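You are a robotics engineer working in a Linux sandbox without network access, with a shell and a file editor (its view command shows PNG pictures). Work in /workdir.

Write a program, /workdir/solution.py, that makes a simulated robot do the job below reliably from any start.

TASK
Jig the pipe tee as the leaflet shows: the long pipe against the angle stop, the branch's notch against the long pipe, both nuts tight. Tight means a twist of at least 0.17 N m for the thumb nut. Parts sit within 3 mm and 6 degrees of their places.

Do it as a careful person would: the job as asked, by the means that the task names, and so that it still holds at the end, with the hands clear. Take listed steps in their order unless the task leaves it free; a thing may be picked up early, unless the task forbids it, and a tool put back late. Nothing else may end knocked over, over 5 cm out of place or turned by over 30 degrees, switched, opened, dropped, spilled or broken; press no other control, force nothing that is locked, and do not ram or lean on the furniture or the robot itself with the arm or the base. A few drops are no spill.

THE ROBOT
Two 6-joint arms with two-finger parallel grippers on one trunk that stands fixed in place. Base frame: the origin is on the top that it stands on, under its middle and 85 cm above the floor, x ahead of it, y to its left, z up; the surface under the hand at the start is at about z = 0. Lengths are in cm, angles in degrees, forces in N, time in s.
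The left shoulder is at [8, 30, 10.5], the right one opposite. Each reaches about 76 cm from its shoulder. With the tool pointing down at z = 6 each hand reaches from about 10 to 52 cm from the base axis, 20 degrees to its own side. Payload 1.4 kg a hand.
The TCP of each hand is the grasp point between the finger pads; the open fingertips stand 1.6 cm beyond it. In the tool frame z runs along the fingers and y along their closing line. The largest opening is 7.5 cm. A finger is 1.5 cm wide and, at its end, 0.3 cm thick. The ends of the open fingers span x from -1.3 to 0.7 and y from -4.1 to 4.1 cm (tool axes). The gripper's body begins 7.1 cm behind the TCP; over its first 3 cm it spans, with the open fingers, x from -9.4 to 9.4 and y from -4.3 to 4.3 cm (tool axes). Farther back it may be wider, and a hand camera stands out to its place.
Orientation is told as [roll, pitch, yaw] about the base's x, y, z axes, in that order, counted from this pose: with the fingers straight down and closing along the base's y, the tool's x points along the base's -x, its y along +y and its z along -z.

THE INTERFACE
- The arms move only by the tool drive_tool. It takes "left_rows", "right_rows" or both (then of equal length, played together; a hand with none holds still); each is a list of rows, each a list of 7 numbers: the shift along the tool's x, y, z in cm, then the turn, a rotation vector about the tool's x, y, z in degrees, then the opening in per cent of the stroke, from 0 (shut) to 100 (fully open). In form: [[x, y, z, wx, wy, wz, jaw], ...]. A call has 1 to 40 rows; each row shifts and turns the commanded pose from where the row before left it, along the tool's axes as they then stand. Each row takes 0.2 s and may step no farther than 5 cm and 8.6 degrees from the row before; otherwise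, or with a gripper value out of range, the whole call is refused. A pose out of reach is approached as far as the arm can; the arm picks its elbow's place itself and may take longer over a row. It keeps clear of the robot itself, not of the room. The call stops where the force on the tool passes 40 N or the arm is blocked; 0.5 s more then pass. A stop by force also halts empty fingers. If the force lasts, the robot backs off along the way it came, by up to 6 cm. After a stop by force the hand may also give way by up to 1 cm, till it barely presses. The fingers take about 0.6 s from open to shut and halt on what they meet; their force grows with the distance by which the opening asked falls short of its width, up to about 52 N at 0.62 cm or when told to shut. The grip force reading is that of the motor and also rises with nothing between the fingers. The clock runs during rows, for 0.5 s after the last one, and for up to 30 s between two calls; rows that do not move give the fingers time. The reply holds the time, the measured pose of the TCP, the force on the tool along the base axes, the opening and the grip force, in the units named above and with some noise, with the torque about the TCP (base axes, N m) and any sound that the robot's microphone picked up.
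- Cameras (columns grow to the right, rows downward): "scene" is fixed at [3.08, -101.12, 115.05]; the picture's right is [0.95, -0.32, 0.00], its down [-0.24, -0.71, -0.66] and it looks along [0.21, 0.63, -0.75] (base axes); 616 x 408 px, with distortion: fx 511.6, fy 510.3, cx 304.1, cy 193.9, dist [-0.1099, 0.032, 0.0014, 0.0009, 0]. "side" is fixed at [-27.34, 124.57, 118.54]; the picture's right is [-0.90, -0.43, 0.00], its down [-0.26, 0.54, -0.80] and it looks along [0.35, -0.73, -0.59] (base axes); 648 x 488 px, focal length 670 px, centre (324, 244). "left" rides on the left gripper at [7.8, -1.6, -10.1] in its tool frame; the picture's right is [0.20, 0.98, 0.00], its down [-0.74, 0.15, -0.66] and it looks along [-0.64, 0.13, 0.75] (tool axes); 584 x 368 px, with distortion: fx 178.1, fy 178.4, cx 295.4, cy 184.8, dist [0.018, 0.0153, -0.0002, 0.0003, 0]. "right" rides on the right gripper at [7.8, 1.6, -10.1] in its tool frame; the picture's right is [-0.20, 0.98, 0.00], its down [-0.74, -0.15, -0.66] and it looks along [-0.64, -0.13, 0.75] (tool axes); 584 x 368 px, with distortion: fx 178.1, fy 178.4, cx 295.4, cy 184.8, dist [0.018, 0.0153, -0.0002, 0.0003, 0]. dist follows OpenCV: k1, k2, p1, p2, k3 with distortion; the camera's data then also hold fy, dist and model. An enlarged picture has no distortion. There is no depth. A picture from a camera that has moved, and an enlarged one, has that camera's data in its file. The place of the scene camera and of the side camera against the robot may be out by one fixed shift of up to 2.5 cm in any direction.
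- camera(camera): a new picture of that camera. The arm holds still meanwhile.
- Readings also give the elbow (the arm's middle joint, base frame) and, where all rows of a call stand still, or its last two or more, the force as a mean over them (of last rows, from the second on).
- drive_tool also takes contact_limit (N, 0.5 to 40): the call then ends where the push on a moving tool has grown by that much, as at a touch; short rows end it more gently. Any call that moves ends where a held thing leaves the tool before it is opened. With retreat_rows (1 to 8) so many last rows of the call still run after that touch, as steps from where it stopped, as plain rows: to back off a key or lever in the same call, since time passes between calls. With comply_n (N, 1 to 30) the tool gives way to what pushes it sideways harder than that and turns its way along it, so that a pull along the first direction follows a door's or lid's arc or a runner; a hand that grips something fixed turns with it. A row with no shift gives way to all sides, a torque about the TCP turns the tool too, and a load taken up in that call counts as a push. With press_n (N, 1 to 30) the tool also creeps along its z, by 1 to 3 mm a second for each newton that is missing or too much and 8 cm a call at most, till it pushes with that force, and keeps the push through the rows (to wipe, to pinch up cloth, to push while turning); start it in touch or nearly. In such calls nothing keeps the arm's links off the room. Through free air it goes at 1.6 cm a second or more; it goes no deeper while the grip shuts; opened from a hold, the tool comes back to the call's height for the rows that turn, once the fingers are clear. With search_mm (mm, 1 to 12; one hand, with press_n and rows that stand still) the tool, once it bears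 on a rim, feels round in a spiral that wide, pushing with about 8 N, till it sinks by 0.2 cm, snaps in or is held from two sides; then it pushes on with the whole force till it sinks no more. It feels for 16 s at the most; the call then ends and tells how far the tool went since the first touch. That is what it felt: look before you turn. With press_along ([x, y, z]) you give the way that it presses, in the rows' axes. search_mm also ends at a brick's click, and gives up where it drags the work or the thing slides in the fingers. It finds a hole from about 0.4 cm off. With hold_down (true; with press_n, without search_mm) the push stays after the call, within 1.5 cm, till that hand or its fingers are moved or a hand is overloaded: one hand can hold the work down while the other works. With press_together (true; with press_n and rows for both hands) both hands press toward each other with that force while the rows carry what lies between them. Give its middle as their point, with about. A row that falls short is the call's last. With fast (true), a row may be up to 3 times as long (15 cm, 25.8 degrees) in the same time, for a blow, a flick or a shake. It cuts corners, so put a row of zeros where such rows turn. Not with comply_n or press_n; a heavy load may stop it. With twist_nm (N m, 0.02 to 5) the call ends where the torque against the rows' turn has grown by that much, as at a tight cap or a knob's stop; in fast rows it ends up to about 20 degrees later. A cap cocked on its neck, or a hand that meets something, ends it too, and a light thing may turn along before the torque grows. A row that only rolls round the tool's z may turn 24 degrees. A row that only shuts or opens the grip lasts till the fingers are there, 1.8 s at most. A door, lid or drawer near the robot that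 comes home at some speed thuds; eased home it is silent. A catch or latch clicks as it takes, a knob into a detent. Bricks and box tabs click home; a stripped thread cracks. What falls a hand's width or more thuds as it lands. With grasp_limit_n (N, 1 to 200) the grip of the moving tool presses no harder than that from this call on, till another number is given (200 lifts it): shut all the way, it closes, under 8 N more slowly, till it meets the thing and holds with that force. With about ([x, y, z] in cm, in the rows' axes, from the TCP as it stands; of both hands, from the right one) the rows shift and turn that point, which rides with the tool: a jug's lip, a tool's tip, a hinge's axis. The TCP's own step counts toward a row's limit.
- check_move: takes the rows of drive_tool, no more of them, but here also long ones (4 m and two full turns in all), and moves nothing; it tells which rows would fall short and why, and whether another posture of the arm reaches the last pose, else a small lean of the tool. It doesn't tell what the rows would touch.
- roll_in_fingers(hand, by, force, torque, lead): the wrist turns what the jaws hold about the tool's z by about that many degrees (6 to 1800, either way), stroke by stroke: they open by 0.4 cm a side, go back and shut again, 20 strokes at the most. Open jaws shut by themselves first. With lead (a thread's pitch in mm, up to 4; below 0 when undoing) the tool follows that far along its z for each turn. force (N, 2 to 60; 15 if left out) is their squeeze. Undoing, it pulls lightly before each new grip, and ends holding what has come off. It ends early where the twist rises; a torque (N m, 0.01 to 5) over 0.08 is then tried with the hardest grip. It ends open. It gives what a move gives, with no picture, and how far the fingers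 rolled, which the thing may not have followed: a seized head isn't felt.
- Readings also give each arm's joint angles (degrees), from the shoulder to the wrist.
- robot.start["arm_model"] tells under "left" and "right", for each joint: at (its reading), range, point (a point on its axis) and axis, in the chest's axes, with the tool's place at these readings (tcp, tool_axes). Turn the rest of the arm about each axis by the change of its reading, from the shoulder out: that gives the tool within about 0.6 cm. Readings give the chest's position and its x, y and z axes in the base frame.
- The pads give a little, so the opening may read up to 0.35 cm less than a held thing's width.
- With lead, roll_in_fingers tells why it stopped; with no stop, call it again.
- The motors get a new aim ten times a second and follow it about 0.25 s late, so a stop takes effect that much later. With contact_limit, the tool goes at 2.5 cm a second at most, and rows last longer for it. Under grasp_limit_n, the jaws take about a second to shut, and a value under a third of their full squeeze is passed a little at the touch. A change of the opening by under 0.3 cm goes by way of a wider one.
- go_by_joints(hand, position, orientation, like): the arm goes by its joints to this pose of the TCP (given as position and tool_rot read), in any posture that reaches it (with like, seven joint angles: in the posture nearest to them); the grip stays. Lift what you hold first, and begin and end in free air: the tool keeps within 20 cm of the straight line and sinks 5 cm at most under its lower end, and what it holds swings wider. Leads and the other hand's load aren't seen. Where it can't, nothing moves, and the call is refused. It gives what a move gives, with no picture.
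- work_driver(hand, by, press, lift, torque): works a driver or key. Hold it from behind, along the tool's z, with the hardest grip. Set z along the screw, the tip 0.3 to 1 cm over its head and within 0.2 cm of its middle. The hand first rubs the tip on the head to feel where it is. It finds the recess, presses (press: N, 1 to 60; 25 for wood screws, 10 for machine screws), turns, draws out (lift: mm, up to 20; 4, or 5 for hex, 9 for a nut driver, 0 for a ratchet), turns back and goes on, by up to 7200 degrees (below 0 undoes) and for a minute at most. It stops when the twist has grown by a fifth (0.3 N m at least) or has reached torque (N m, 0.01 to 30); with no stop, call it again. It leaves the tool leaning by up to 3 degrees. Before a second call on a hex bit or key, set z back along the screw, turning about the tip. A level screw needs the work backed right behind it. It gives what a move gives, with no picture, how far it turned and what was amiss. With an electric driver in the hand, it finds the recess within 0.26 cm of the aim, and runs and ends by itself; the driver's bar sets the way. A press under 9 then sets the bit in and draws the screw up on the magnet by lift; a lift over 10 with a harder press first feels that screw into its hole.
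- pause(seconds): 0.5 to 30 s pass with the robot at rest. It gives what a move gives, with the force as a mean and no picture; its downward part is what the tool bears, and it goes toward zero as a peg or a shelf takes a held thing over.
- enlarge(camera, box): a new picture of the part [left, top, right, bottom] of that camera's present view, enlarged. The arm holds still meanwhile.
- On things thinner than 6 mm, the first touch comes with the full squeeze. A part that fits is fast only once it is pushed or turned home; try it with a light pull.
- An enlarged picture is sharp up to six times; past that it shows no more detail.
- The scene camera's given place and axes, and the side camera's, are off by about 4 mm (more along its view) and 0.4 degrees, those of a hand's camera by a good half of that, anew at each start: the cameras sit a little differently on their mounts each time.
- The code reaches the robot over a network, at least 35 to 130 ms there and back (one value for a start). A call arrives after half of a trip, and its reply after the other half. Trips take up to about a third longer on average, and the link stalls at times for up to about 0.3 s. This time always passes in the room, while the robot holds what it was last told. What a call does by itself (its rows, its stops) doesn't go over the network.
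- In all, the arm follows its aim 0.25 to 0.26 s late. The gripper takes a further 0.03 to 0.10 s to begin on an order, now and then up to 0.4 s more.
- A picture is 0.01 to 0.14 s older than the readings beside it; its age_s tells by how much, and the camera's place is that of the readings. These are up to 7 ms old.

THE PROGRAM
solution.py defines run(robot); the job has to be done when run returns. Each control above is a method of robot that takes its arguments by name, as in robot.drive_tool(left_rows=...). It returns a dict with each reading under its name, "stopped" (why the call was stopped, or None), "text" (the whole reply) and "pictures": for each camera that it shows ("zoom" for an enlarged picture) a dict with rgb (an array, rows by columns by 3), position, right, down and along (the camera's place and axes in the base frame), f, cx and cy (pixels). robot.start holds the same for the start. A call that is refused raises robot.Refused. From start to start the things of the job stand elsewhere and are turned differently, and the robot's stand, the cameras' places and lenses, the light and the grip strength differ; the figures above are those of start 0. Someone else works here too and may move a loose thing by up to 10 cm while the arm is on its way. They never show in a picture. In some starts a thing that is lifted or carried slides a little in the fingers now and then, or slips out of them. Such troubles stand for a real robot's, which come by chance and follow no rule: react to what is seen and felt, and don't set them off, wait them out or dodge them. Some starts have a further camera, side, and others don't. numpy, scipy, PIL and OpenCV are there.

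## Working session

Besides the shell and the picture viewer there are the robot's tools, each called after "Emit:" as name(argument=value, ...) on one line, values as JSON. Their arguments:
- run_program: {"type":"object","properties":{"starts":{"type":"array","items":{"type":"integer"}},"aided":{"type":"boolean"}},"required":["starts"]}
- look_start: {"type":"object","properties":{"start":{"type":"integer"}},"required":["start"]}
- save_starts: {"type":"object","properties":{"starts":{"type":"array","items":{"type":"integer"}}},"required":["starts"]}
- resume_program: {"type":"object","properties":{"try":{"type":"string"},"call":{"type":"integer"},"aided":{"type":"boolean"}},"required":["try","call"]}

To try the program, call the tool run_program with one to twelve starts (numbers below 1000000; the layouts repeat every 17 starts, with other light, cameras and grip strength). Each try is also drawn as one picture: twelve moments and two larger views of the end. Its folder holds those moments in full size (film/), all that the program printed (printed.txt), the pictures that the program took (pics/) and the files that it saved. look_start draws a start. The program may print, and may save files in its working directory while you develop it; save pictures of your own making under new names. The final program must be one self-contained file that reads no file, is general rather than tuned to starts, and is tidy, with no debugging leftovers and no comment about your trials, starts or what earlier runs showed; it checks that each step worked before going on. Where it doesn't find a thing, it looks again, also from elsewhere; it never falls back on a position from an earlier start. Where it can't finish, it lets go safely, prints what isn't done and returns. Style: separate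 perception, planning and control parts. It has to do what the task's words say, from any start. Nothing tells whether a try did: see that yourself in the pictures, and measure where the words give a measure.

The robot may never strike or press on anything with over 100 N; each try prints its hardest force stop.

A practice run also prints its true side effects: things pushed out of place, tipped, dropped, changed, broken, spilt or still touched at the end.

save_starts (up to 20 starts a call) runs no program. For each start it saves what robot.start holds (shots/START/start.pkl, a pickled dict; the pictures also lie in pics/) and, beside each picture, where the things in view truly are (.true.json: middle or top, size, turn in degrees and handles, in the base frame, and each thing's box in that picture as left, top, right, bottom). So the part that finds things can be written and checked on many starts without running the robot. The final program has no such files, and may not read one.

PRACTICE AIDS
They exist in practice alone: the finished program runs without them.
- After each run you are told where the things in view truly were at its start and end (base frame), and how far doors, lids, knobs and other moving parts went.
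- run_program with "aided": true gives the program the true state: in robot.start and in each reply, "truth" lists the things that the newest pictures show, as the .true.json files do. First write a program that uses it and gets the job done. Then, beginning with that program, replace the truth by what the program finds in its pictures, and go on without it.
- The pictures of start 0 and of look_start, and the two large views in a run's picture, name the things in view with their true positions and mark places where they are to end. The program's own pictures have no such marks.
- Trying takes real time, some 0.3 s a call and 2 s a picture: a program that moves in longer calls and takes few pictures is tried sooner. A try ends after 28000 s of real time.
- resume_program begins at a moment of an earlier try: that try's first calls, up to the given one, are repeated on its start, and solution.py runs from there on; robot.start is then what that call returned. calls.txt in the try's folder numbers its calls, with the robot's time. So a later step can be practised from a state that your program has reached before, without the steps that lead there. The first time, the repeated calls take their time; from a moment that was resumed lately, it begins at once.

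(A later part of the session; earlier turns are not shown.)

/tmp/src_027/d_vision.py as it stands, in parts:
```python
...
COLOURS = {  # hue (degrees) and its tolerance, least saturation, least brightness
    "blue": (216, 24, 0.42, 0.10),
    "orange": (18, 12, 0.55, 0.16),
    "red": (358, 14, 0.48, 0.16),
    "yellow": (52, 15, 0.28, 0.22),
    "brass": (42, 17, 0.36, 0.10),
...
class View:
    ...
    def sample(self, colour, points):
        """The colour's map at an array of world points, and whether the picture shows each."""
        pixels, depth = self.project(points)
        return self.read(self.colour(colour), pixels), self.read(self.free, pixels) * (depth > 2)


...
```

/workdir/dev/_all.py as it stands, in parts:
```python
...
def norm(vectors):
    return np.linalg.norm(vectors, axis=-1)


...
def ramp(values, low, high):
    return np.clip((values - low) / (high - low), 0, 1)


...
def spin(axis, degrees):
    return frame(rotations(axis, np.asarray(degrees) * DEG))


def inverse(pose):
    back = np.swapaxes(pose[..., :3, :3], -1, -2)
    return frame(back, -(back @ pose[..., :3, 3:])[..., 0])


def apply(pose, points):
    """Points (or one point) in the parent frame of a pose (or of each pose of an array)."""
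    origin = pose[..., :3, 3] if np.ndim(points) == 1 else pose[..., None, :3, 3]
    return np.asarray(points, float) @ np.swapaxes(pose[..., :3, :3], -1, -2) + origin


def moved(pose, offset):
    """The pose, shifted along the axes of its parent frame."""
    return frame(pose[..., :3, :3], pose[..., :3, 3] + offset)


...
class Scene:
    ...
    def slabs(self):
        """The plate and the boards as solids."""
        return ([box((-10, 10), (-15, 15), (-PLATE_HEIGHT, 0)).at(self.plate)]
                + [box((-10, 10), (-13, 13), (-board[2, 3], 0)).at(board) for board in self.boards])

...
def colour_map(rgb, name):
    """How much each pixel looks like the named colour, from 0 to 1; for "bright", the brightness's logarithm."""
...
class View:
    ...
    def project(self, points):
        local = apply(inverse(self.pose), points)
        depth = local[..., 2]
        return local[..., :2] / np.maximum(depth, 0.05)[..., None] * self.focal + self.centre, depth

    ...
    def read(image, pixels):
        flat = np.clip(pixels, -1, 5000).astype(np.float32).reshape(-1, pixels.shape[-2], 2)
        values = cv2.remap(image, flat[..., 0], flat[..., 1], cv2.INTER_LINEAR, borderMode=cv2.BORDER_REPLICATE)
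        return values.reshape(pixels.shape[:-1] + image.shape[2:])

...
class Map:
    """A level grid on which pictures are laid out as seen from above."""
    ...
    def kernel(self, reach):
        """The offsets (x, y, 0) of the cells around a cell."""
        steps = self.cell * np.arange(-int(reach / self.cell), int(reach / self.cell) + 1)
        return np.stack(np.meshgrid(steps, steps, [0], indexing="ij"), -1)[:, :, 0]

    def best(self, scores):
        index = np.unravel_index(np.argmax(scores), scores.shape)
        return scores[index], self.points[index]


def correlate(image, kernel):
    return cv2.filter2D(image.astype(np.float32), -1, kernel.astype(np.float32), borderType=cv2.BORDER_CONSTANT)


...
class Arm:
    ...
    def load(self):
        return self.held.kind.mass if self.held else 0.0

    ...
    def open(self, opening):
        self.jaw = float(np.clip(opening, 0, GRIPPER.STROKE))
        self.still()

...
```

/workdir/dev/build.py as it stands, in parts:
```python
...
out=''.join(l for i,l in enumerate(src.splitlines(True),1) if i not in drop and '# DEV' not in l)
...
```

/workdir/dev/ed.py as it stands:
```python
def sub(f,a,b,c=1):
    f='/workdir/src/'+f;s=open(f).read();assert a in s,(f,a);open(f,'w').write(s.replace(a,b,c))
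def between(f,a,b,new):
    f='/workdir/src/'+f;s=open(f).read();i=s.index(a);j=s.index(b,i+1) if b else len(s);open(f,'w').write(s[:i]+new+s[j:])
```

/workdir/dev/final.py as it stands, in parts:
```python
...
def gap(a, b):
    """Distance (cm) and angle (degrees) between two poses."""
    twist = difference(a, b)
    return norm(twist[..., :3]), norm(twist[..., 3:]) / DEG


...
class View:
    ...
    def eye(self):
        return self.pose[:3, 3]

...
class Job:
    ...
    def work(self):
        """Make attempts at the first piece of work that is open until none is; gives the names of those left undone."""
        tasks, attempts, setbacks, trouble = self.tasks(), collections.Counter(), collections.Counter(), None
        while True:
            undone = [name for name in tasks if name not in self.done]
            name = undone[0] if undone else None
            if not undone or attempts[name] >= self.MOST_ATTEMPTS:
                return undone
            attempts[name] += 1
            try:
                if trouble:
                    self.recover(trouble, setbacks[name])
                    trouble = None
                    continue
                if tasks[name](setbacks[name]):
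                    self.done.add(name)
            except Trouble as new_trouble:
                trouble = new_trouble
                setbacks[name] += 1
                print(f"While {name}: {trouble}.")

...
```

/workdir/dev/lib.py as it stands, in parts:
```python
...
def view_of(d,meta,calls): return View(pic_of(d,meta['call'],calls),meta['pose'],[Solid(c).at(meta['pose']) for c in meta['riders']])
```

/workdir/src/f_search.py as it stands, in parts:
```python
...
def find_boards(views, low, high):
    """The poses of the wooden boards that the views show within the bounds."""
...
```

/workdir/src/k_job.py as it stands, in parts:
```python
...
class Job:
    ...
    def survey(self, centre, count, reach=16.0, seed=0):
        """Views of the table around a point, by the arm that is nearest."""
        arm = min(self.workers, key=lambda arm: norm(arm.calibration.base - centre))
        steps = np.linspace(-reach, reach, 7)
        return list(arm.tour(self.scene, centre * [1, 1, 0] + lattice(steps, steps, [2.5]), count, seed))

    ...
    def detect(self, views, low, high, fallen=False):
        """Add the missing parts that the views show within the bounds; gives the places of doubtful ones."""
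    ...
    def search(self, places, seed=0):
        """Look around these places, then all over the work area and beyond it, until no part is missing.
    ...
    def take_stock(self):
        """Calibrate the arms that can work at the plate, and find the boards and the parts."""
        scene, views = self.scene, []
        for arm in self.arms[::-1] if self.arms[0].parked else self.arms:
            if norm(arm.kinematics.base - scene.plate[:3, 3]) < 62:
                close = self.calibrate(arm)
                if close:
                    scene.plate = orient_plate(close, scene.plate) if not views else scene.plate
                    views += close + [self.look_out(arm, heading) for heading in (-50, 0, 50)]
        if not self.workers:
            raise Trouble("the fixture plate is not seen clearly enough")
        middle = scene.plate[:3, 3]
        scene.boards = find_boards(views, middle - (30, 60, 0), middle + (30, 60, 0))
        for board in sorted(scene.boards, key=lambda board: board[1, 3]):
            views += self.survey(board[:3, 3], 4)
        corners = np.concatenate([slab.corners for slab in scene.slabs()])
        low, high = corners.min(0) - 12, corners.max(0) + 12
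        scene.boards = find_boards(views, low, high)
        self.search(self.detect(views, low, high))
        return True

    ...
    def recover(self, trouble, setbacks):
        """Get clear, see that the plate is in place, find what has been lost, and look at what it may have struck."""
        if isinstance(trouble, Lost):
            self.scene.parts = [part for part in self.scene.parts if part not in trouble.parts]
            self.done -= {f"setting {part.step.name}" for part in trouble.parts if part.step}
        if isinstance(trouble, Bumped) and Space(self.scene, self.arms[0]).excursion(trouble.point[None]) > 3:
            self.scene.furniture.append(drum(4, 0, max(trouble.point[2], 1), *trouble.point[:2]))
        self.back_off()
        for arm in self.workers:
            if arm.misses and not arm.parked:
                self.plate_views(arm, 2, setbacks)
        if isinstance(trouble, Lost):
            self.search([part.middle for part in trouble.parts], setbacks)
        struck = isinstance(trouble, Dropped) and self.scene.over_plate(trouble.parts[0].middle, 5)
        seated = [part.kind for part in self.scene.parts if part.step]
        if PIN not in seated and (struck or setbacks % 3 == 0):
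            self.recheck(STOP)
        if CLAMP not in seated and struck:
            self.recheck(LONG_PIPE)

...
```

View /workdir/dev/b.png

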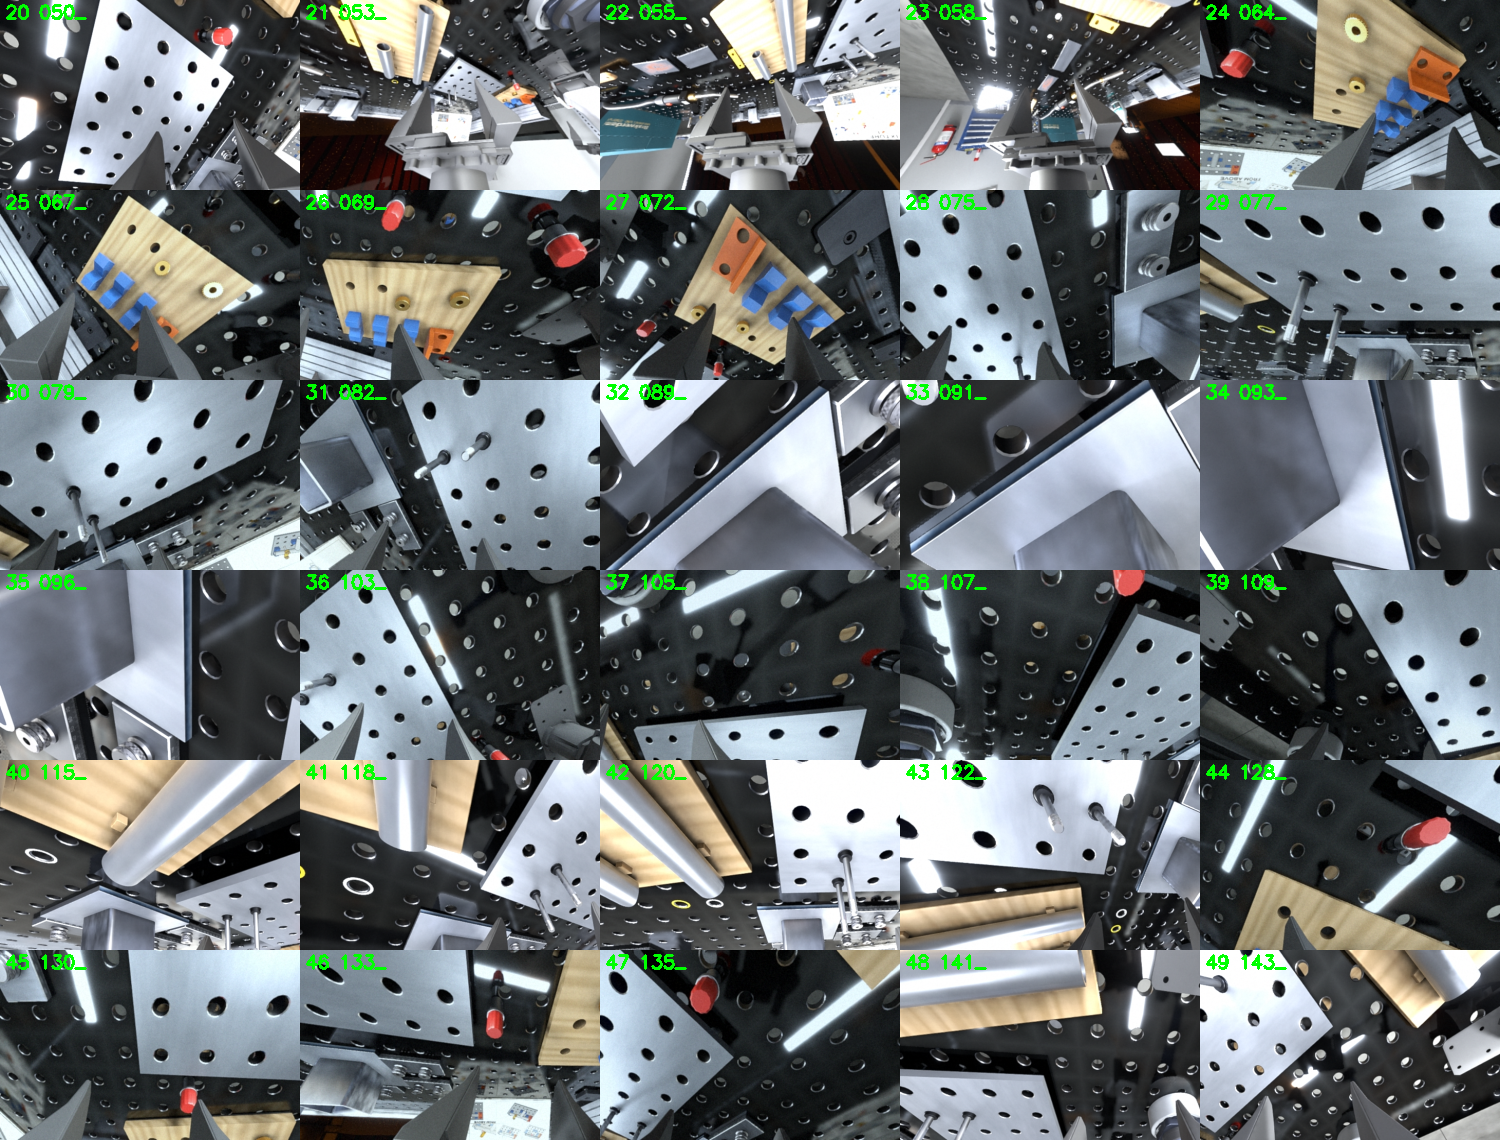

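View /workdir/dev/a.png

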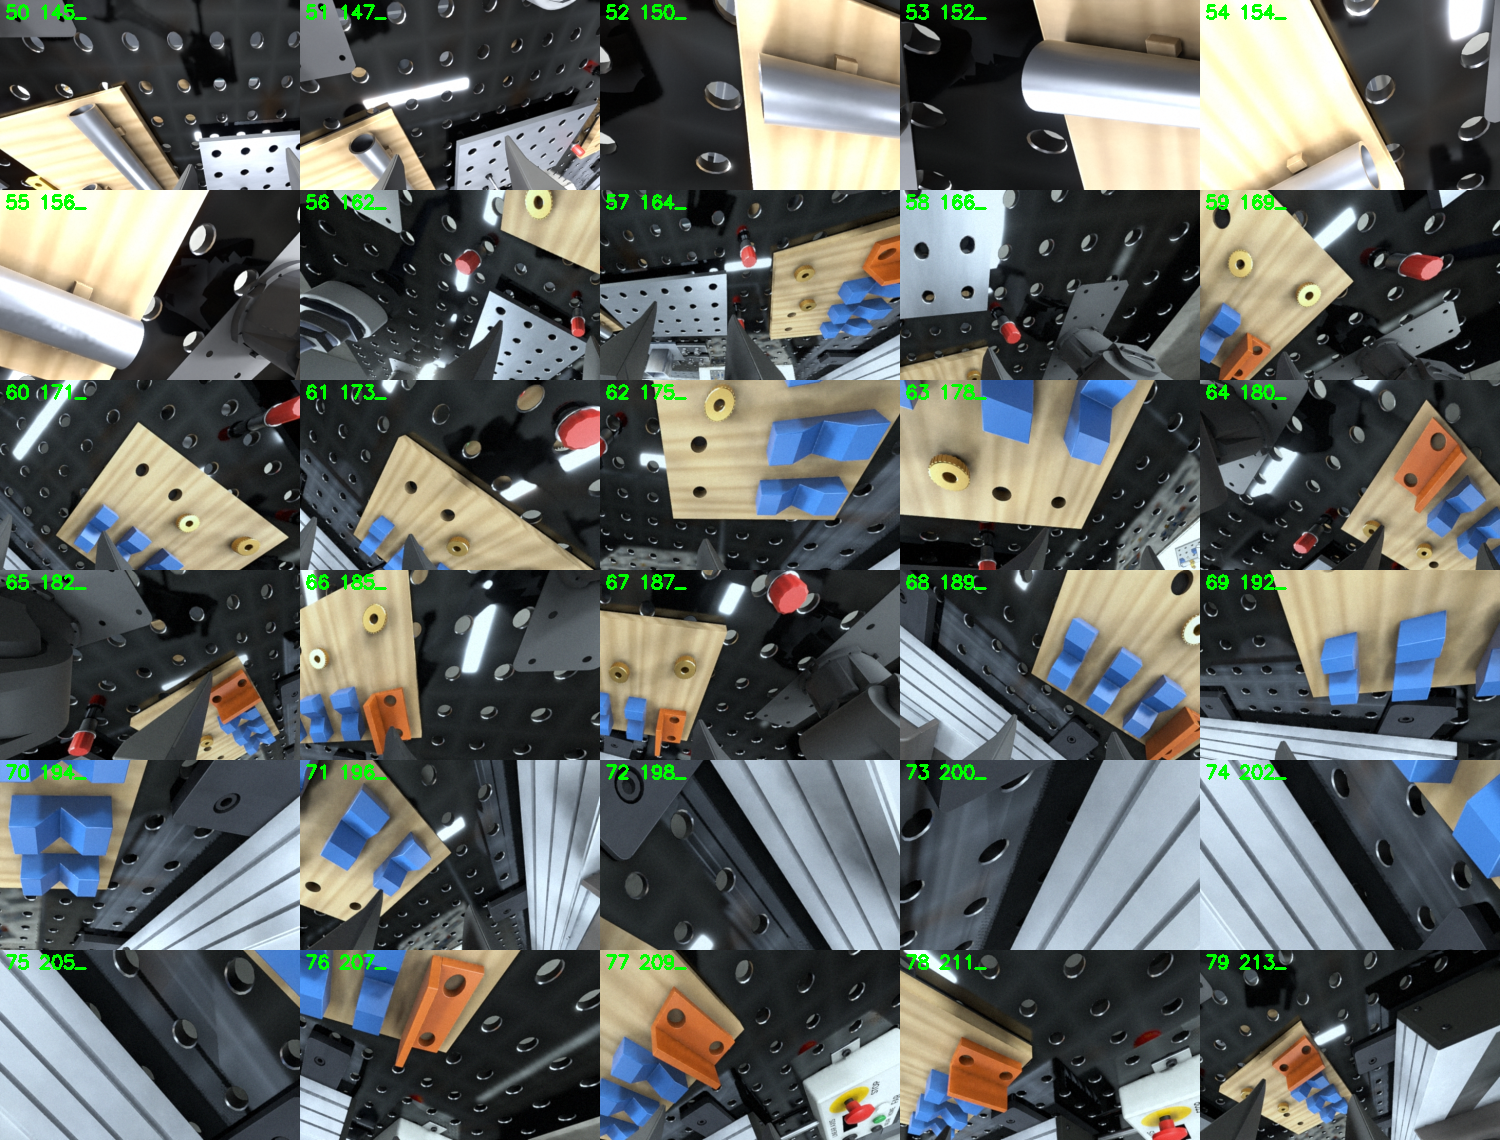

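```bash
cd /workdir; grep -n "def find_boards" -A32 src/f_search.py; grep -n "wood" src/*.py; grep -n "^class Chart" -A40 src/f_search.py; grep -n "def colour" -B2 -A25 src/d_vision.py; grep -n "^COLOURS\|^HUES" -A14 src/*.py; sed -n 1,135p src/k_job.py | grep -n "def look_out" -A12; grep -h " board " runs/*/log.txt | awk '{print $5}' | sort -n | head -30 | tr '\n' ' '
```

```text
92:def find_boards(views, low, high):
93-    """The poses of the wooden boards that the views show within the bounds."""
94-    chart = Map(low, high, 1.8, 0.5)
95-    total, wood = 1e-3, 0.0
96-    for view in views:
97-        share, seen = view.sample("wood", chart.points)
98-        weight = seen / norm(chart.points - view.eye) ** 2 * 400
99-        total, wood = total + weight, wood + weight * (share + 0.4 * view.sample("steel", chart.points)[0] - 0.5)
100-    wood /= np.maximum(total, 0.2)
101-    boards, offsets = [], chart.kernel(18)
102-    while len(boards) < 3:
103-        guesses = []
104-        for yaw in range(0, 180, 4):
105-            inside = np.all(np.abs(apply(spin(Z, -yaw), offsets)) < (10, 13, 1), -1)
106-            score, point = chart.best(correlate(wood, inside / inside.sum()))
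107-            guesses.append((score, moved(spin(Z, yaw), point)))
108-        score, pose = max(guesses, key=lambda guess: guess[0])
109-        if score < 0.08:
110-            break
111-        rim = apply(pose, BOARD.points)
112-        close = sorted(views, key=lambda view: -view.in_sight(rim).sum() / norm(view.eye - pose[:3, 3]))
113-        prior = prior_information((2.5, 2.5, 0.3, 0.01, 0.01, 8))
114-        fits = [fit_shape(close[:6], BOARD, pose @ spin(Z, yaw), "wood", prior, (3.0, 2.0, 1.2, 0.6, 0.3))
115-                for yaw in (0, -10, 10, 90)]
116-        note("board", score, [round(fit.support, 2) for fit in fits])
117-        boards.append(max(fits, key=lambda fit: fit.support).pose)
118-        wood[np.all(np.abs(apply(inverse(boards[-1]), chart.points)) < (12, 15, 5), -1)] = -0.5
119-    return boards
120-
121-
122-class Hull:
123-    """For each colour and each cell of a block of space, how well the views agree that the cell has that colour."""
124-
src/c_parts.py:42:    """A wooden board, from the middle of its top."""
src/d_vision.py:13:    "wood": (35, 18, 0.20, 0.20),
src/d_vision.py:24:        return (1 - colour_map(rgb, "wood")) * ramp(value, 0.08, 0.2)
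src/d_vision.py:35:    if name == "brass":  # it is like wood, but stronger or yellower
src/d_vision.py:36:        wood = (off < 15) & (saturation > 0.25) & (saturation < 0.48) & (value > 0.3) & (value < 0.95)
src/d_vision.py:37:        if wood.mean() > 0.05:
src/d_vision.py:38:            share *= np.maximum(ramp(saturation - np.median(saturation[wood]), 0.05, 0.11),
src/d_vision.py:39:                                ramp(hue - np.median(hue[wood]), 3, 6))
src/f_search.py:93:    """The poses of the wooden boards that the views show within the bounds."""
src/f_search.py:95:    total, wood = 1e-3, 0.0
src/f_search.py:97:        share, seen = view.sample("wood", chart.points)
src/f_search.py:99:        total, wood = total + weight, wood + weight * (share + 0.4 * view.sample("steel", chart.points)[0] - 0.5)
src/f_search.py:100:    wood /= np.maximum(total, 0.2)
src/f_search.py:106:            score, point = chart.best(correlate(wood, inside / inside.sum()))
src/f_search.py:114:        fits = [fit_shape(close[:6], BOARD, pose @ spin(Z, yaw), "wood", prior, (3.0, 2.0, 1.2, 0.6, 0.3))
src/f_search.py:118:        wood[np.all(np.abs(apply(inverse(boards[-1]), chart.points)) < (12, 15, 5), -1)] = -0.5
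16-
17-
18:def colour_map(rgb, name):
19-    """How much each pixel looks like the named colour, from 0 to 1; for "bright", the brightness's logarithm."""
20-    hue, saturation, value = cv2.split(cv2.cvtColor(rgb, cv2.COLOR_RGB2HSV))
21-    if name == "bright":
22-        return np.log(value + 0.06)
23-    if name == "steel":
24-        return (1 - colour_map(rgb, "wood")) * ramp(value, 0.08, 0.2)
25-    middle, tolerance, least_saturation, least_value = COLOURS[name]
26-    off = np.abs((hue - middle + 180) % 360 - 180)
27-    share = (ramp(off, tolerance + 3, tolerance - 3) * ramp(value, least_value * 0.6, least_value * 1.4)
28-             * ramp(saturation, least_saturation - 0.08, least_saturation + 0.08))
29-    if name == "blue":  # with a sheen on it, it turns pale
30-        share = np.maximum(share, 0.7 * ramp(off, 20, 14) * ramp(saturation, 0.16, 0.36) * ramp(value, 0.3, 0.45))
31-    if name == "orange":  # brightly lit, it turns paler and yellower
32-        share = np.maximum(share, ramp(value, 0.85, 0.95) * ramp(off, 18, 14) * ramp(saturation, 0.42, 0.5))
33-    if name == "yellow":
34-        share *= np.maximum(ramp(saturation, 0.46, 0.6), ramp(hue, 43, 48))
35-    if name == "brass":  # it is like wood, but stronger or yellower
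36-        wood = (off < 15) & (saturation > 0.25) & (saturation < 0.48) & (value > 0.3) & (value < 0.95)
37-        if wood.mean() > 0.05:
38-            share *= np.maximum(ramp(saturation - np.median(saturation[wood]), 0.05, 0.11),
39-                                ramp(hue - np.median(hue[wood]), 3, 6))
40-    if name in ("yellow", "brass"):  # overexposed, these turn pale and greenish, and at last white
41-        pale = ramp(hue, 43, 48) * ramp(hue, 85, 75) * ramp(saturation, 0.02, 0.10)
42-        share = np.maximum(share, ramp(value, 0.88, 0.96) * np.maximum(pale, 0.45 * ramp(saturation, 0.08, 0.03)))
43-    return share.astype(np.float32)
--
110-        return seen
111-
112:    def colour(self, name):
113-        if self.latest[0] != name:
114-            self.latest = (name, colour_map(self.rgb, name))
115-        return self.latest[1]
116-
117-    @functools.cached_property
118-    def free(self):
119-        """Where the picture shows the room rather than the hand."""
120-        small = self.size // 4
121-        pixels = (lattice(range(small[0]), range(small[1]), [0])[:, :2] + 0.5) * self.size / small - 0.5
122-        ends, hidden = 40 * self.local_rays(pixels), np.zeros(len(pixels), bool)
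123-        for solid in self.riders:
124-            hidden |= solid.blocks(np.zeros(3), ends, 0.2)
125-        shown = (~hidden).reshape(small).T.astype(np.float32)
126-        return self.valid * (cv2.resize(shown, self.rgb.shape[1::-1]) > 0.9)
127-
128-    def sample(self, colour, points):
129-        """The colour's map at an array of world points, and whether the picture shows each."""
130-        pixels, depth = self.project(points)
131-        return self.read(self.colour(colour), pixels), self.read(self.free, pixels) * (depth > 2)
132-
133-
134-class Fit:
135-    """The outcome of an edge fit: the pose, its information matrix, the share of the edges in sight that were found,
136-    and the number of edge points in sight."""
137-
src/d_vision.py:7:COLOURS = {  # hue (degrees) and its tolerance, least saturation, least brightness
src/d_vision.py-8-    "blue": (216, 24, 0.42, 0.10),
src/d_vision.py-9-    "orange": (18, 12, 0.55, 0.16),
src/d_vision.py-10-    "red": (358, 14, 0.48, 0.16),
src/d_vision.py-11-    "yellow": (52, 15, 0.28, 0.22),
src/d_vision.py-12-    "brass": (42, 17, 0.36, 0.10),
src/d_vision.py-13-    "wood": (35, 18, 0.20, 0.20),
src/d_vision.py-14-}
src/d_vision.py-15-SWELLING = 0.02  # how much fatter or thinner than it is a thing may look
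src/d_vision.py-16-
src/d_vision.py-17-
src/d_vision.py-18-def colour_map(rgb, name):
src/d_vision.py-19-    """How much each pixel looks like the named colour, from 0 to 1; for "bright", the brightness's logarithm."""
src/d_vision.py-20-    hue, saturation, value = cv2.split(cv2.cvtColor(rgb, cv2.COLOR_RGB2HSV))
src/d_vision.py-21-    if name == "bright":
22:    def look_out(self, arm, heading):
23-        """A wide view from high up; the heading counts in degrees towards the arm's own side."""
24-        arm.visit(self.scene, tucked(arm, np.sign(arm.kinematics.base[1]) * heading * DEG))
25-        return arm.look()
26-
27-    def find_fixture(self):
28-        """Look round until two views agree on the plate's place."""
29-        seen = []
30-        for arm, heading in itertools.product(self.arms, (-15, -45, 15, 45)):
31-            plate = find_plate(self.look_out(arm, heading), arm.tool)
32-            if plate is not None:
33-                for other in seen:
34-                    other = min(other @ HALF_TURNS, key=lambda pose: gap(pose, plate)[1])
0.097806506 0.10827035 0.11586228 0.11724595 0.117352426 0.11849274 0.13025337 0.14837092 0.16315041 0.18970905 0.23002899 0.23045275 0.23547725 0.23767899 0.24108592 0.2424025 0.24245681 0.24353875 0.24438542 0.24505506 0.2452065 0.24775492 0.24785788 0.24820946 0.24985416 0.25090057 0.25266534 0.25294226 0.25344452 0.2553171 
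```

```bash
cd /workdir/dev; cat > t14.py <<'E'
from lib import *
import _all
cv2.setNumThreads(1)
def pale(rgb):
    h,s,v=cv2.split(cv2.cvtColor(rgb,cv2.COLOR_RGB2HSV))
    return np.maximum(colour_map(rgb,'wood'),ramp(v,0.88,0.96)*ramp(np.abs(h-45),26,20)*ramp(s,0.04,0.12)).astype(np.float32)
def scores(views,low,high,f):
    chart=Map(low,high,1.8,0.5);total,wood=1e-3,0.0
    for view in views:
        px,dep=view.project(chart.points);seen=view.read(view.free,px)*(dep>2)
        share=view.read(f(view.rgb),px);w=seen/norm(chart.points-view.eye)**2*400
        total,wood=total+w,wood+w*(share+0.4*(1-share)*view.read(ramp(view.rgb.max(2),0.08,0.2).astype(np.float32),px)-0.5)
    wood/=np.maximum(total,0.2);out=[];offsets=chart.kernel(18)
    for _ in range(3):
        g=[]
        for yaw in range(0,180,12):
            inside=np.all(np.abs(apply(spin(Z,-yaw),offsets))<(10,13,1),-1)
            sc,pt=chart.best(correlate(wood,inside/inside.sum()));g.append((sc,moved(spin(Z,yaw),pt)))
        sc,pose=max(g,key=lambda g:g[0]);out.append('%.2f@%.0f,%.0f'%(sc,*pose[:2,3]))
        wood[np.all(np.abs(apply(inverse(pose),chart.points))<(12,15,5),-1)]=-0.5
    return out
for d in sum((sorted(glob.glob('/workdir/runs/'+a)) for a in sys.argv[1:]),[]):
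    o=pickle.load(open(d+'/out.pkl','rb'));n=[n for n in o['notes'] if n[0]=='detect']
    if not n: continue
    n=n[0];views=[view_of(d,m,o['calls']) for m in n[2][:-8]];mid=n[6][:3,3]
    print(d[-12:],len(views),scores(views,mid-(30,60,0),mid+(30,60,0),lambda r:colour_map(r,'wood')),scores(views,mid-(30,60,0),mid+(30,60,0),pale),flush=True)
E
(timeout 100 python t14.py '037*' '035*' > /tmp/a.txt 2>&1 &); timeout 100 python t14.py '030*'; cat /tmp/a.txt; grep -l "board 0.1[0-9]\|board 0.0" ../runs/*/log.txt
```

```text
030_start102 18 ['0.37@33,21', '0.31@33,-43', '-0.01@63,-69'] ['0.38@33,21', '0.32@33,-43', '-0.01@63,-69']
030_start103 18 ['0.33@32,40', '0.32@30,-26', '-0.00@63,64'] ['0.34@32,40', '0.32@30,-26', '-0.00@63,64']
030_start104 18 ['0.34@31,28', '0.31@27,-32', '-0.01@62,59'] ['0.34@31,28', '0.31@27,-32', '-0.01@62,59']
030_start105 18 ['0.32@28,21', '0.30@30,-41', '0.01@61,-69'] ['0.36@30,-42', '0.33@28,21', '0.01@61,-69']
030_start107 18 ['0.40@31,52', '0.28@32,-6', '-0.01@2,-37'] ['0.40@31,52', '0.32@32,-7', '-0.01@2,-37']
030_start108 18 ['0.37@32,27', '0.25@23,-34', '-0.03@60,-63'] ['0.37@32,27', '0.26@23,-34', '-0.03@60,-63']
030_start110 18 ['0.42@32,21', '0.29@31,-39', '-0.02@1,50'] ['0.43@32,21', '0.32@31,-39', '-0.02@1,50']
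030_start112 9 ['0.32@31,67', '0.26@23,3', '-0.01@2,25'] ['0.33@31,67', '0.27@23,4', '-0.01@2,25']
030_start114 18 ['0.33@26,22', '0.27@28,-39', '-0.01@61,-69'] ['0.37@27,22', '0.32@28,-39', '-0.01@61,-69']
030_start115 18 ['0.36@32,32', '0.30@31,-28', '-0.03@1,-36'] ['0.37@32,32', '0.32@31,-28', '-0.03@1,-36']
030_start118 9 ['0.31@33,70', '0.29@25,12', '-0.00@22,101'] ['0.31@33,70', '0.30@25,12', '-0.00@22,101']
037_start137 18 ['0.29@32,40', '0.10@31,-24', '-0.01@63,65'] ['0.31@32,40', '0.24@31,-26', '-0.01@63,65']
035_start119 18 ['0.37@32,21', '0.32@33,-43', '-0.01@63,-69'] ['0.37@32,21', '0.33@33,-43', '-0.01@63,-69']
035_start120 18 ['0.33@33,39', '0.24@31,-26', '-0.01@63,64'] ['0.33@33,39', '0.30@31,-27', '-0.01@63,64']
035_start121 18 ['0.19@28,-32', '0.12@30,27', '-0.01@62,58'] ['0.29@28,-32', '0.23@30,27', '-0.01@62,58']
035_start124 18 ['0.40@30,52', '0.33@32,-7', '-0.01@2,-37'] ['0.40@30,52', '0.34@32,-7', '-0.01@2,-37']
035_start129 9 ['0.34@32,67', '0.30@24,3', '-0.01@2,19'] ['0.34@32,67', '0.30@24,3', '-0.01@2,19']
../runs/028_start86/log.txt
../runs/032_start86/log.txt
../runs/035_start120/log.txt
../runs/035_start121/log.txt
../runs/037_start137/log.txt
```

```bash
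cd /workdir/dev; for d in ../runs/03[046]_*; do tail -1 $d/calls.txt | awk '{printf "%s ", $2}'; done; echo; cat > e14.py <<'E'
from ed import *
sub('d_vision.py','''    middle, tolerance, least_saturation, least_value = COLOURS[name]
''','''    if name == "board":  # overexposed, wood turns pale and yellowish
        pale = ramp(value, 0.88, 0.96) * ramp(np.abs(hue - 45), 26, 20) * ramp(saturation, 0.04, 0.12)
        return np.maximum(colour_map(rgb, "wood"), pale).astype(np.float32)
    middle, tolerance, least_saturation, least_value = COLOURS[name]
''')
sub('f_search.py','''        share, seen = view.sample("wood", chart.points)
        weight = seen / norm(chart.points - view.eye) ** 2 * 400
        total, wood = total + weight, wood + weight * (share + 0.4 * view.sample("steel", chart.points)[0] - 0.5)
''','''        share, seen = view.sample("board", chart.points)
        share = share + 0.4 * np.minimum(view.sample("steel", chart.points)[0], 1 - share)  # pipes may lie on it
        weight = seen / norm(chart.points - view.eye) ** 2 * 400
        total, wood = total + weight, wood + weight * (share - 0.5)
''')
sub('f_search.py','if score < 0.08:','if score < 0.07:')
between('k_job.py','''        scene.boards = find_boards(views, middle - (30, 60, 0)''','''        self.search(self.detect(views, low, high))''','''        bounds = middle - (30, 60, 0), middle + (30, 60, 0)
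        scene.boards = find_boards(views, *bounds)
        places = [board[:3, 3] for board in scene.boards]
        if len(places) < 2:  # the parts come on two boards, so look on either side of the plate
            places = [middle - 32 * Y, middle + 32 * Y]
        for place in sorted(places, key=lambda place: place[1]):
            views += self.survey(place, 4)
        scene.boards = find_boards(views, *bounds)
        corners = np.concatenate([slab.corners for slab in scene.slabs()])
        low, high = corners.min(0) - 12, corners.max(0) + 12
''')
sub('k_job.py','''        if isinstance(trouble, Lost):
            self.search([part.middle for part in trouble.parts], setbacks)
''','''        if isinstance(trouble, Lost):  # what is lost again and again may be a likeness, with the part still on its board
            boards = [board[:3, 3] for board in self.scene.boards if setbacks % 3 == 0]
            self.search(boards + [part.middle for part in trouble.parts], setbacks)
''')
E
python e14.py; grep -n "MOST_ATTEMPTS" -B3 -A3 ../src/k_job.py; grep -n "^class Link" -A22 ../src/i_control.py
```

```text
1174.4 1276.9 1335.4 1403.2 961.5 1636.0 1311.8 1141.7 1372.2 1295.2 1118.0 1146.2 2296.9 1386.7 1272.2 1325.5 1292.0 1524.0 1251.4 1612.5 1379.2 1155.0 1396.1 1390.5 1339.2 1341.7 1496.3 1247.4 1414.9 5150.8 1366.5 1378.1 1497.0 
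5-# ============================================================================
6-
7-class Job:
8:    MOST_ATTEMPTS = 30  # at one piece of the work, counting each carry and each recovery
9-
10-    def __init__(self, robot):
11-        self.done = set()
--
286-        while True:
287-            undone = [name for name in tasks if name not in self.done]
288-            name = undone[0] if undone else None
289:            if not undone or attempts[name] >= self.MOST_ATTEMPTS:
290-                return undone
291-            attempts[name] += 1
292-            try:
7:class Link:
8-    """The robot's controls, with the latest readings."""
9-
10-    def __init__(self, robot):
11-        self.robot, self.readings = robot, dict(robot.start)
12-        self.cameras = dict(robot.start["pictures"])
13-
14-    def call(self, control, **arguments):
15-        try:
16-            reply = getattr(self.robot, control)(**arguments)
17-        except self.robot.Refused as refusal:
18-            raise Trouble(f"{control} was refused: {refusal}") from None
19-        self.readings.update(reply)
20-        return reply
21-
22-    def picture(self, camera, pose=None, points=None):
23-        """A new picture; with points, enlarged to the part that shows them from the camera's pose."""
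24-        first = self.cameras[camera]
25-        size = np.array(first["rgb"].shape[1::-1])
26-        if points is not None:
27-            local = apply(inverse(told_pose(first) if pose is None else pose), points)
28-            local[:, 2] = np.maximum(local[:, 2], 0.3 * norm(local[:, :2]) + 0.1)
29-            distortion = np.array(first.get("dist", np.zeros(5)), float)
```

```bash
cd /workdir/dev; sed -n 283,305p ../src/k_job.py; cat > e15.py <<'E'
from ed import *
sub('k_job.py','''    MOST_ATTEMPTS = 30  # at one piece of the work, counting each carry and each recovery
''','''    MOST_ATTEMPTS = 30  # at one piece of the work, counting each carry and each recovery
    PATIENCE = 1500     # seconds that may pass without any piece of the work getting done
''')
sub('k_job.py','''        while True:
            undone = [name for name in tasks if name not in self.done]
''','''        readings = self.link.readings
        deadline = readings["time_s"] + self.PATIENCE
        while True:
            undone = [name for name in tasks if name not in self.done]
''')
sub('k_job.py','''attempts[name] >= self.MOST_ATTEMPTS:''','''attempts[name] >= self.MOST_ATTEMPTS or readings["time_s"] > deadline:''')
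sub('k_job.py','''                    self.done.add(name)
''','''                    self.done.add(name)
                    deadline = readings["time_s"] + self.PATIENCE
''')
E
python e15.py; python build.py; diff ../versions/v2.py final.py; awk 'length>120' final.py; cat > t15.py <<'E'
from lib import *
cv2.setNumThreads(1)
for d in sum((sorted(glob.glob('/workdir/runs/'+a)) for a in sys.argv[1:]),[]):
    o=pickle.load(open(d+'/out.pkl','rb'));n=[n for n in o['notes'] if n[0]=='detect'][0]
    views=[view_of(d,m,o['calls']) for m in n[2]];mid=n[6][:3,3];t=time.time()
    import _all;sc=[];_all.note=lambda *a:sc.append(round(float(a[1]),2))
    a=find_boards(views[:-8],mid-(30,60,0),mid+(30,60,0));b=find_boards(views,mid-(30,60,0),mid+(30,60,0))
    print(d[-12:],len(a),len(b),sc,[(min(gap(x@h,y) for y in n[7] for h in (np.eye(4),spin(Z,180)))) for x in b] if 0 else [np.round(min(gap(x@h,y) for y in n[7] for h in (np.eye(4),spin(Z,180))),2) for x in b],round(time.time()-t),flush=True)
E
(timeout 60 python t15.py '037*' '035*' > /tmp/a.txt 2>&1 &); timeout 60 python t15.py '030*'; cat /tmp/a.txt
```

```text
    def work(self):
        """Make attempts at the first piece of work that is open until none is; gives the names of those left undone."""
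        tasks, attempts, setbacks, trouble = self.tasks(), collections.Counter(), collections.Counter(), None
        while True:
            undone = [name for name in tasks if name not in self.done]
            name = undone[0] if undone else None
            if not undone or attempts[name] >= self.MOST_ATTEMPTS:
                return undone
            attempts[name] += 1
            try:
                if trouble:
                    self.recover(trouble, setbacks[name])
                    trouble = None
                    continue
                note("step", name)
                if tasks[name](setbacks[name]):
                    self.done.add(name)
                    note("done", name)
            except Trouble as new_trouble:
                trouble = new_trouble
                setbacks[name] += 1
                print(f"While {name}: {trouble}.")
                note("trouble", trouble)
long 2799 121 if isinstance(trouble, Lost):  # what is lost again and again may be a likeness, with the part still on its board
2861 lines
799a800,802
>     if name == "board":  # overexposed, wood turns pale and yellowish
>         pale = ramp(value, 0.88, 0.96) * ramp(np.abs(hue - 45), 26, 20) * ramp(saturation, 0.04, 0.12)
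>         return np.maximum(colour_map(rgb, "wood"), pale).astype(np.float32)
1169c1172,1173
<         share, seen = view.sample("wood", chart.points)
---
>         share, seen = view.sample("board", chart.points)
>         share = share + 0.4 * np.minimum(view.sample("steel", chart.points)[0], 1 - share)  # pipes may lie on it
1171c1175
<         total, wood = total + weight, wood + weight * (share + 0.4 * view.sample("steel", chart.points)[0] - 0.5)
---
>         total, wood = total + weight, wood + weight * (share - 0.5)
1181c1185
<         if score < 0.08:
---
>         if score < 0.07:
2546a2551
>     PATIENCE = 1500     # seconds that may pass without any piece of the work getting done
2650,2652c2655,2662
<         scene.boards = find_boards(views, middle - (30, 60, 0), middle + (30, 60, 0))
<         for board in sorted(scene.boards, key=lambda board: board[1, 3]):
<             views += self.survey(board[:3, 3], 4)
---
>         bounds = middle - (30, 60, 0), middle + (30, 60, 0)
>         scene.boards = find_boards(views, *bounds)
>         places = [board[:3, 3] for board in scene.boards]
>         if len(places) < 2:  # the parts come on two boards, so look on either side of the plate
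>             places = [middle - 32 * Y, middle + 32 * Y]
>         for place in sorted(places, key=lambda place: place[1]):
>             views += self.survey(place, 4)
>         scene.boards = find_boards(views, *bounds)
2655d2664
<         scene.boards = find_boards(views, low, high)
2790,2791c2799,2801
<         if isinstance(trouble, Lost):
<             self.search([part.middle for part in trouble.parts], setbacks)
---
>         if isinstance(trouble, Lost):  # what is lost again and again may be a likeness, with the part still on its board
>             boards = [board[:3, 3] for board in self.scene.boards if setbacks % 3 == 0]
>             self.search(boards + [part.middle for part in trouble.parts], setbacks)
2814a2825,2826
>         readings = self.link.readings
>         deadline = readings["time_s"] + self.PATIENCE
2818c2830
<             if not undone or attempts[name] >= self.MOST_ATTEMPTS:
---
>             if not undone or attempts[name] >= self.MOST_ATTEMPTS or readings["time_s"] > deadline:
2827a2840
>                     deadline = readings["time_s"] + self.PATIENCE
        if isinstance(trouble, Lost):  # what is lost again and again may be a likeness, with the part still on its board
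030_start102 2 2 [0.39, 0.32, 0.39, 0.32] [array([0., 0.]), array([0., 0.])] 7
030_start103 2 2 [0.34, 0.33, 0.36, 0.35] [array([0., 0.]), array([0., 0.])] 6
030_start104 2 2 [0.35, 0.31, 0.36, 0.34] [array([0., 0.]), array([0., 0.])] 6
030_start105 2 2 [0.36, 0.33, 0.35, 0.34] [array([0., 0.]), array([0., 0.])] 7
030_start107 2 2 [0.41, 0.32, 0.4, 0.31] [array([0., 0.]), array([0.  , 0.01])] 6
030_start108 2 2 [0.38, 0.26, 0.38, 0.33] [array([0., 0.]), array([0., 0.])] 6
030_start110 2 2 [0.43, 0.33, 0.43, 0.33] [array([0., 0.]), array([0., 0.])] 5
030_start112 2 2 [0.33, 0.28, 0.34, 0.3] [array([0., 0.]), array([0., 0.])] 4
030_start114 2 2 [0.37, 0.32, 0.38, 0.31] [array([0., 0.]), array([0., 0.])] 5
037_start137 2 2 [0.31, 0.24, 0.31, 0.26] [array([0., 0.]), array([0., 0.])] 7
035_start119 2 2 [0.38, 0.33, 0.39, 0.33] [array([0., 0.]), array([0., 0.])] 7
035_start120 2 2 [0.34, 0.31, 0.35, 0.29] [array([0., 0.]), array([0., 0.])] 6
035_start121 2 2 [0.3, 0.23, 0.32, 0.27] [array([0., 0.]), array([0., 0.])] 7
035_start124 2 2 [0.41, 0.34, 0.41, 0.34] [array([0., 0.]), array([0., 0.])] 6
035_start129 2 2 [0.34, 0.31, 0.35, 0.31] [array([0., 0.]), array([0., 0.])] 6
```

```bash
cd /workdir; sed -i 's/# what is lost again and again may be a likeness, with the part still on its board/# what is lost again and again may be a likeness, and the part on its board/' src/k_job.py; python dev/build.py /workdir/solution.py; awk 'length>120' solution.py; cp solution.py versions/v3.py; grep -n "^X, Y\|^Y\b" solution.py; grep -n "note(\|open(\|pickle" solution.py | grep -v "\.open(\|def open"; cd /tmp && python - <<'E'
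import sys;sys.path[:0]=['/workdir'];sys.dont_write_bytecode=True
import solution as s,numpy as np
print(s.colour_map(np.random.rand(4,4,3).astype(np.float32),'board').dtype)
E
```

```text
2861 lines
19:X, Y, Z = np.eye(3)
float32
```

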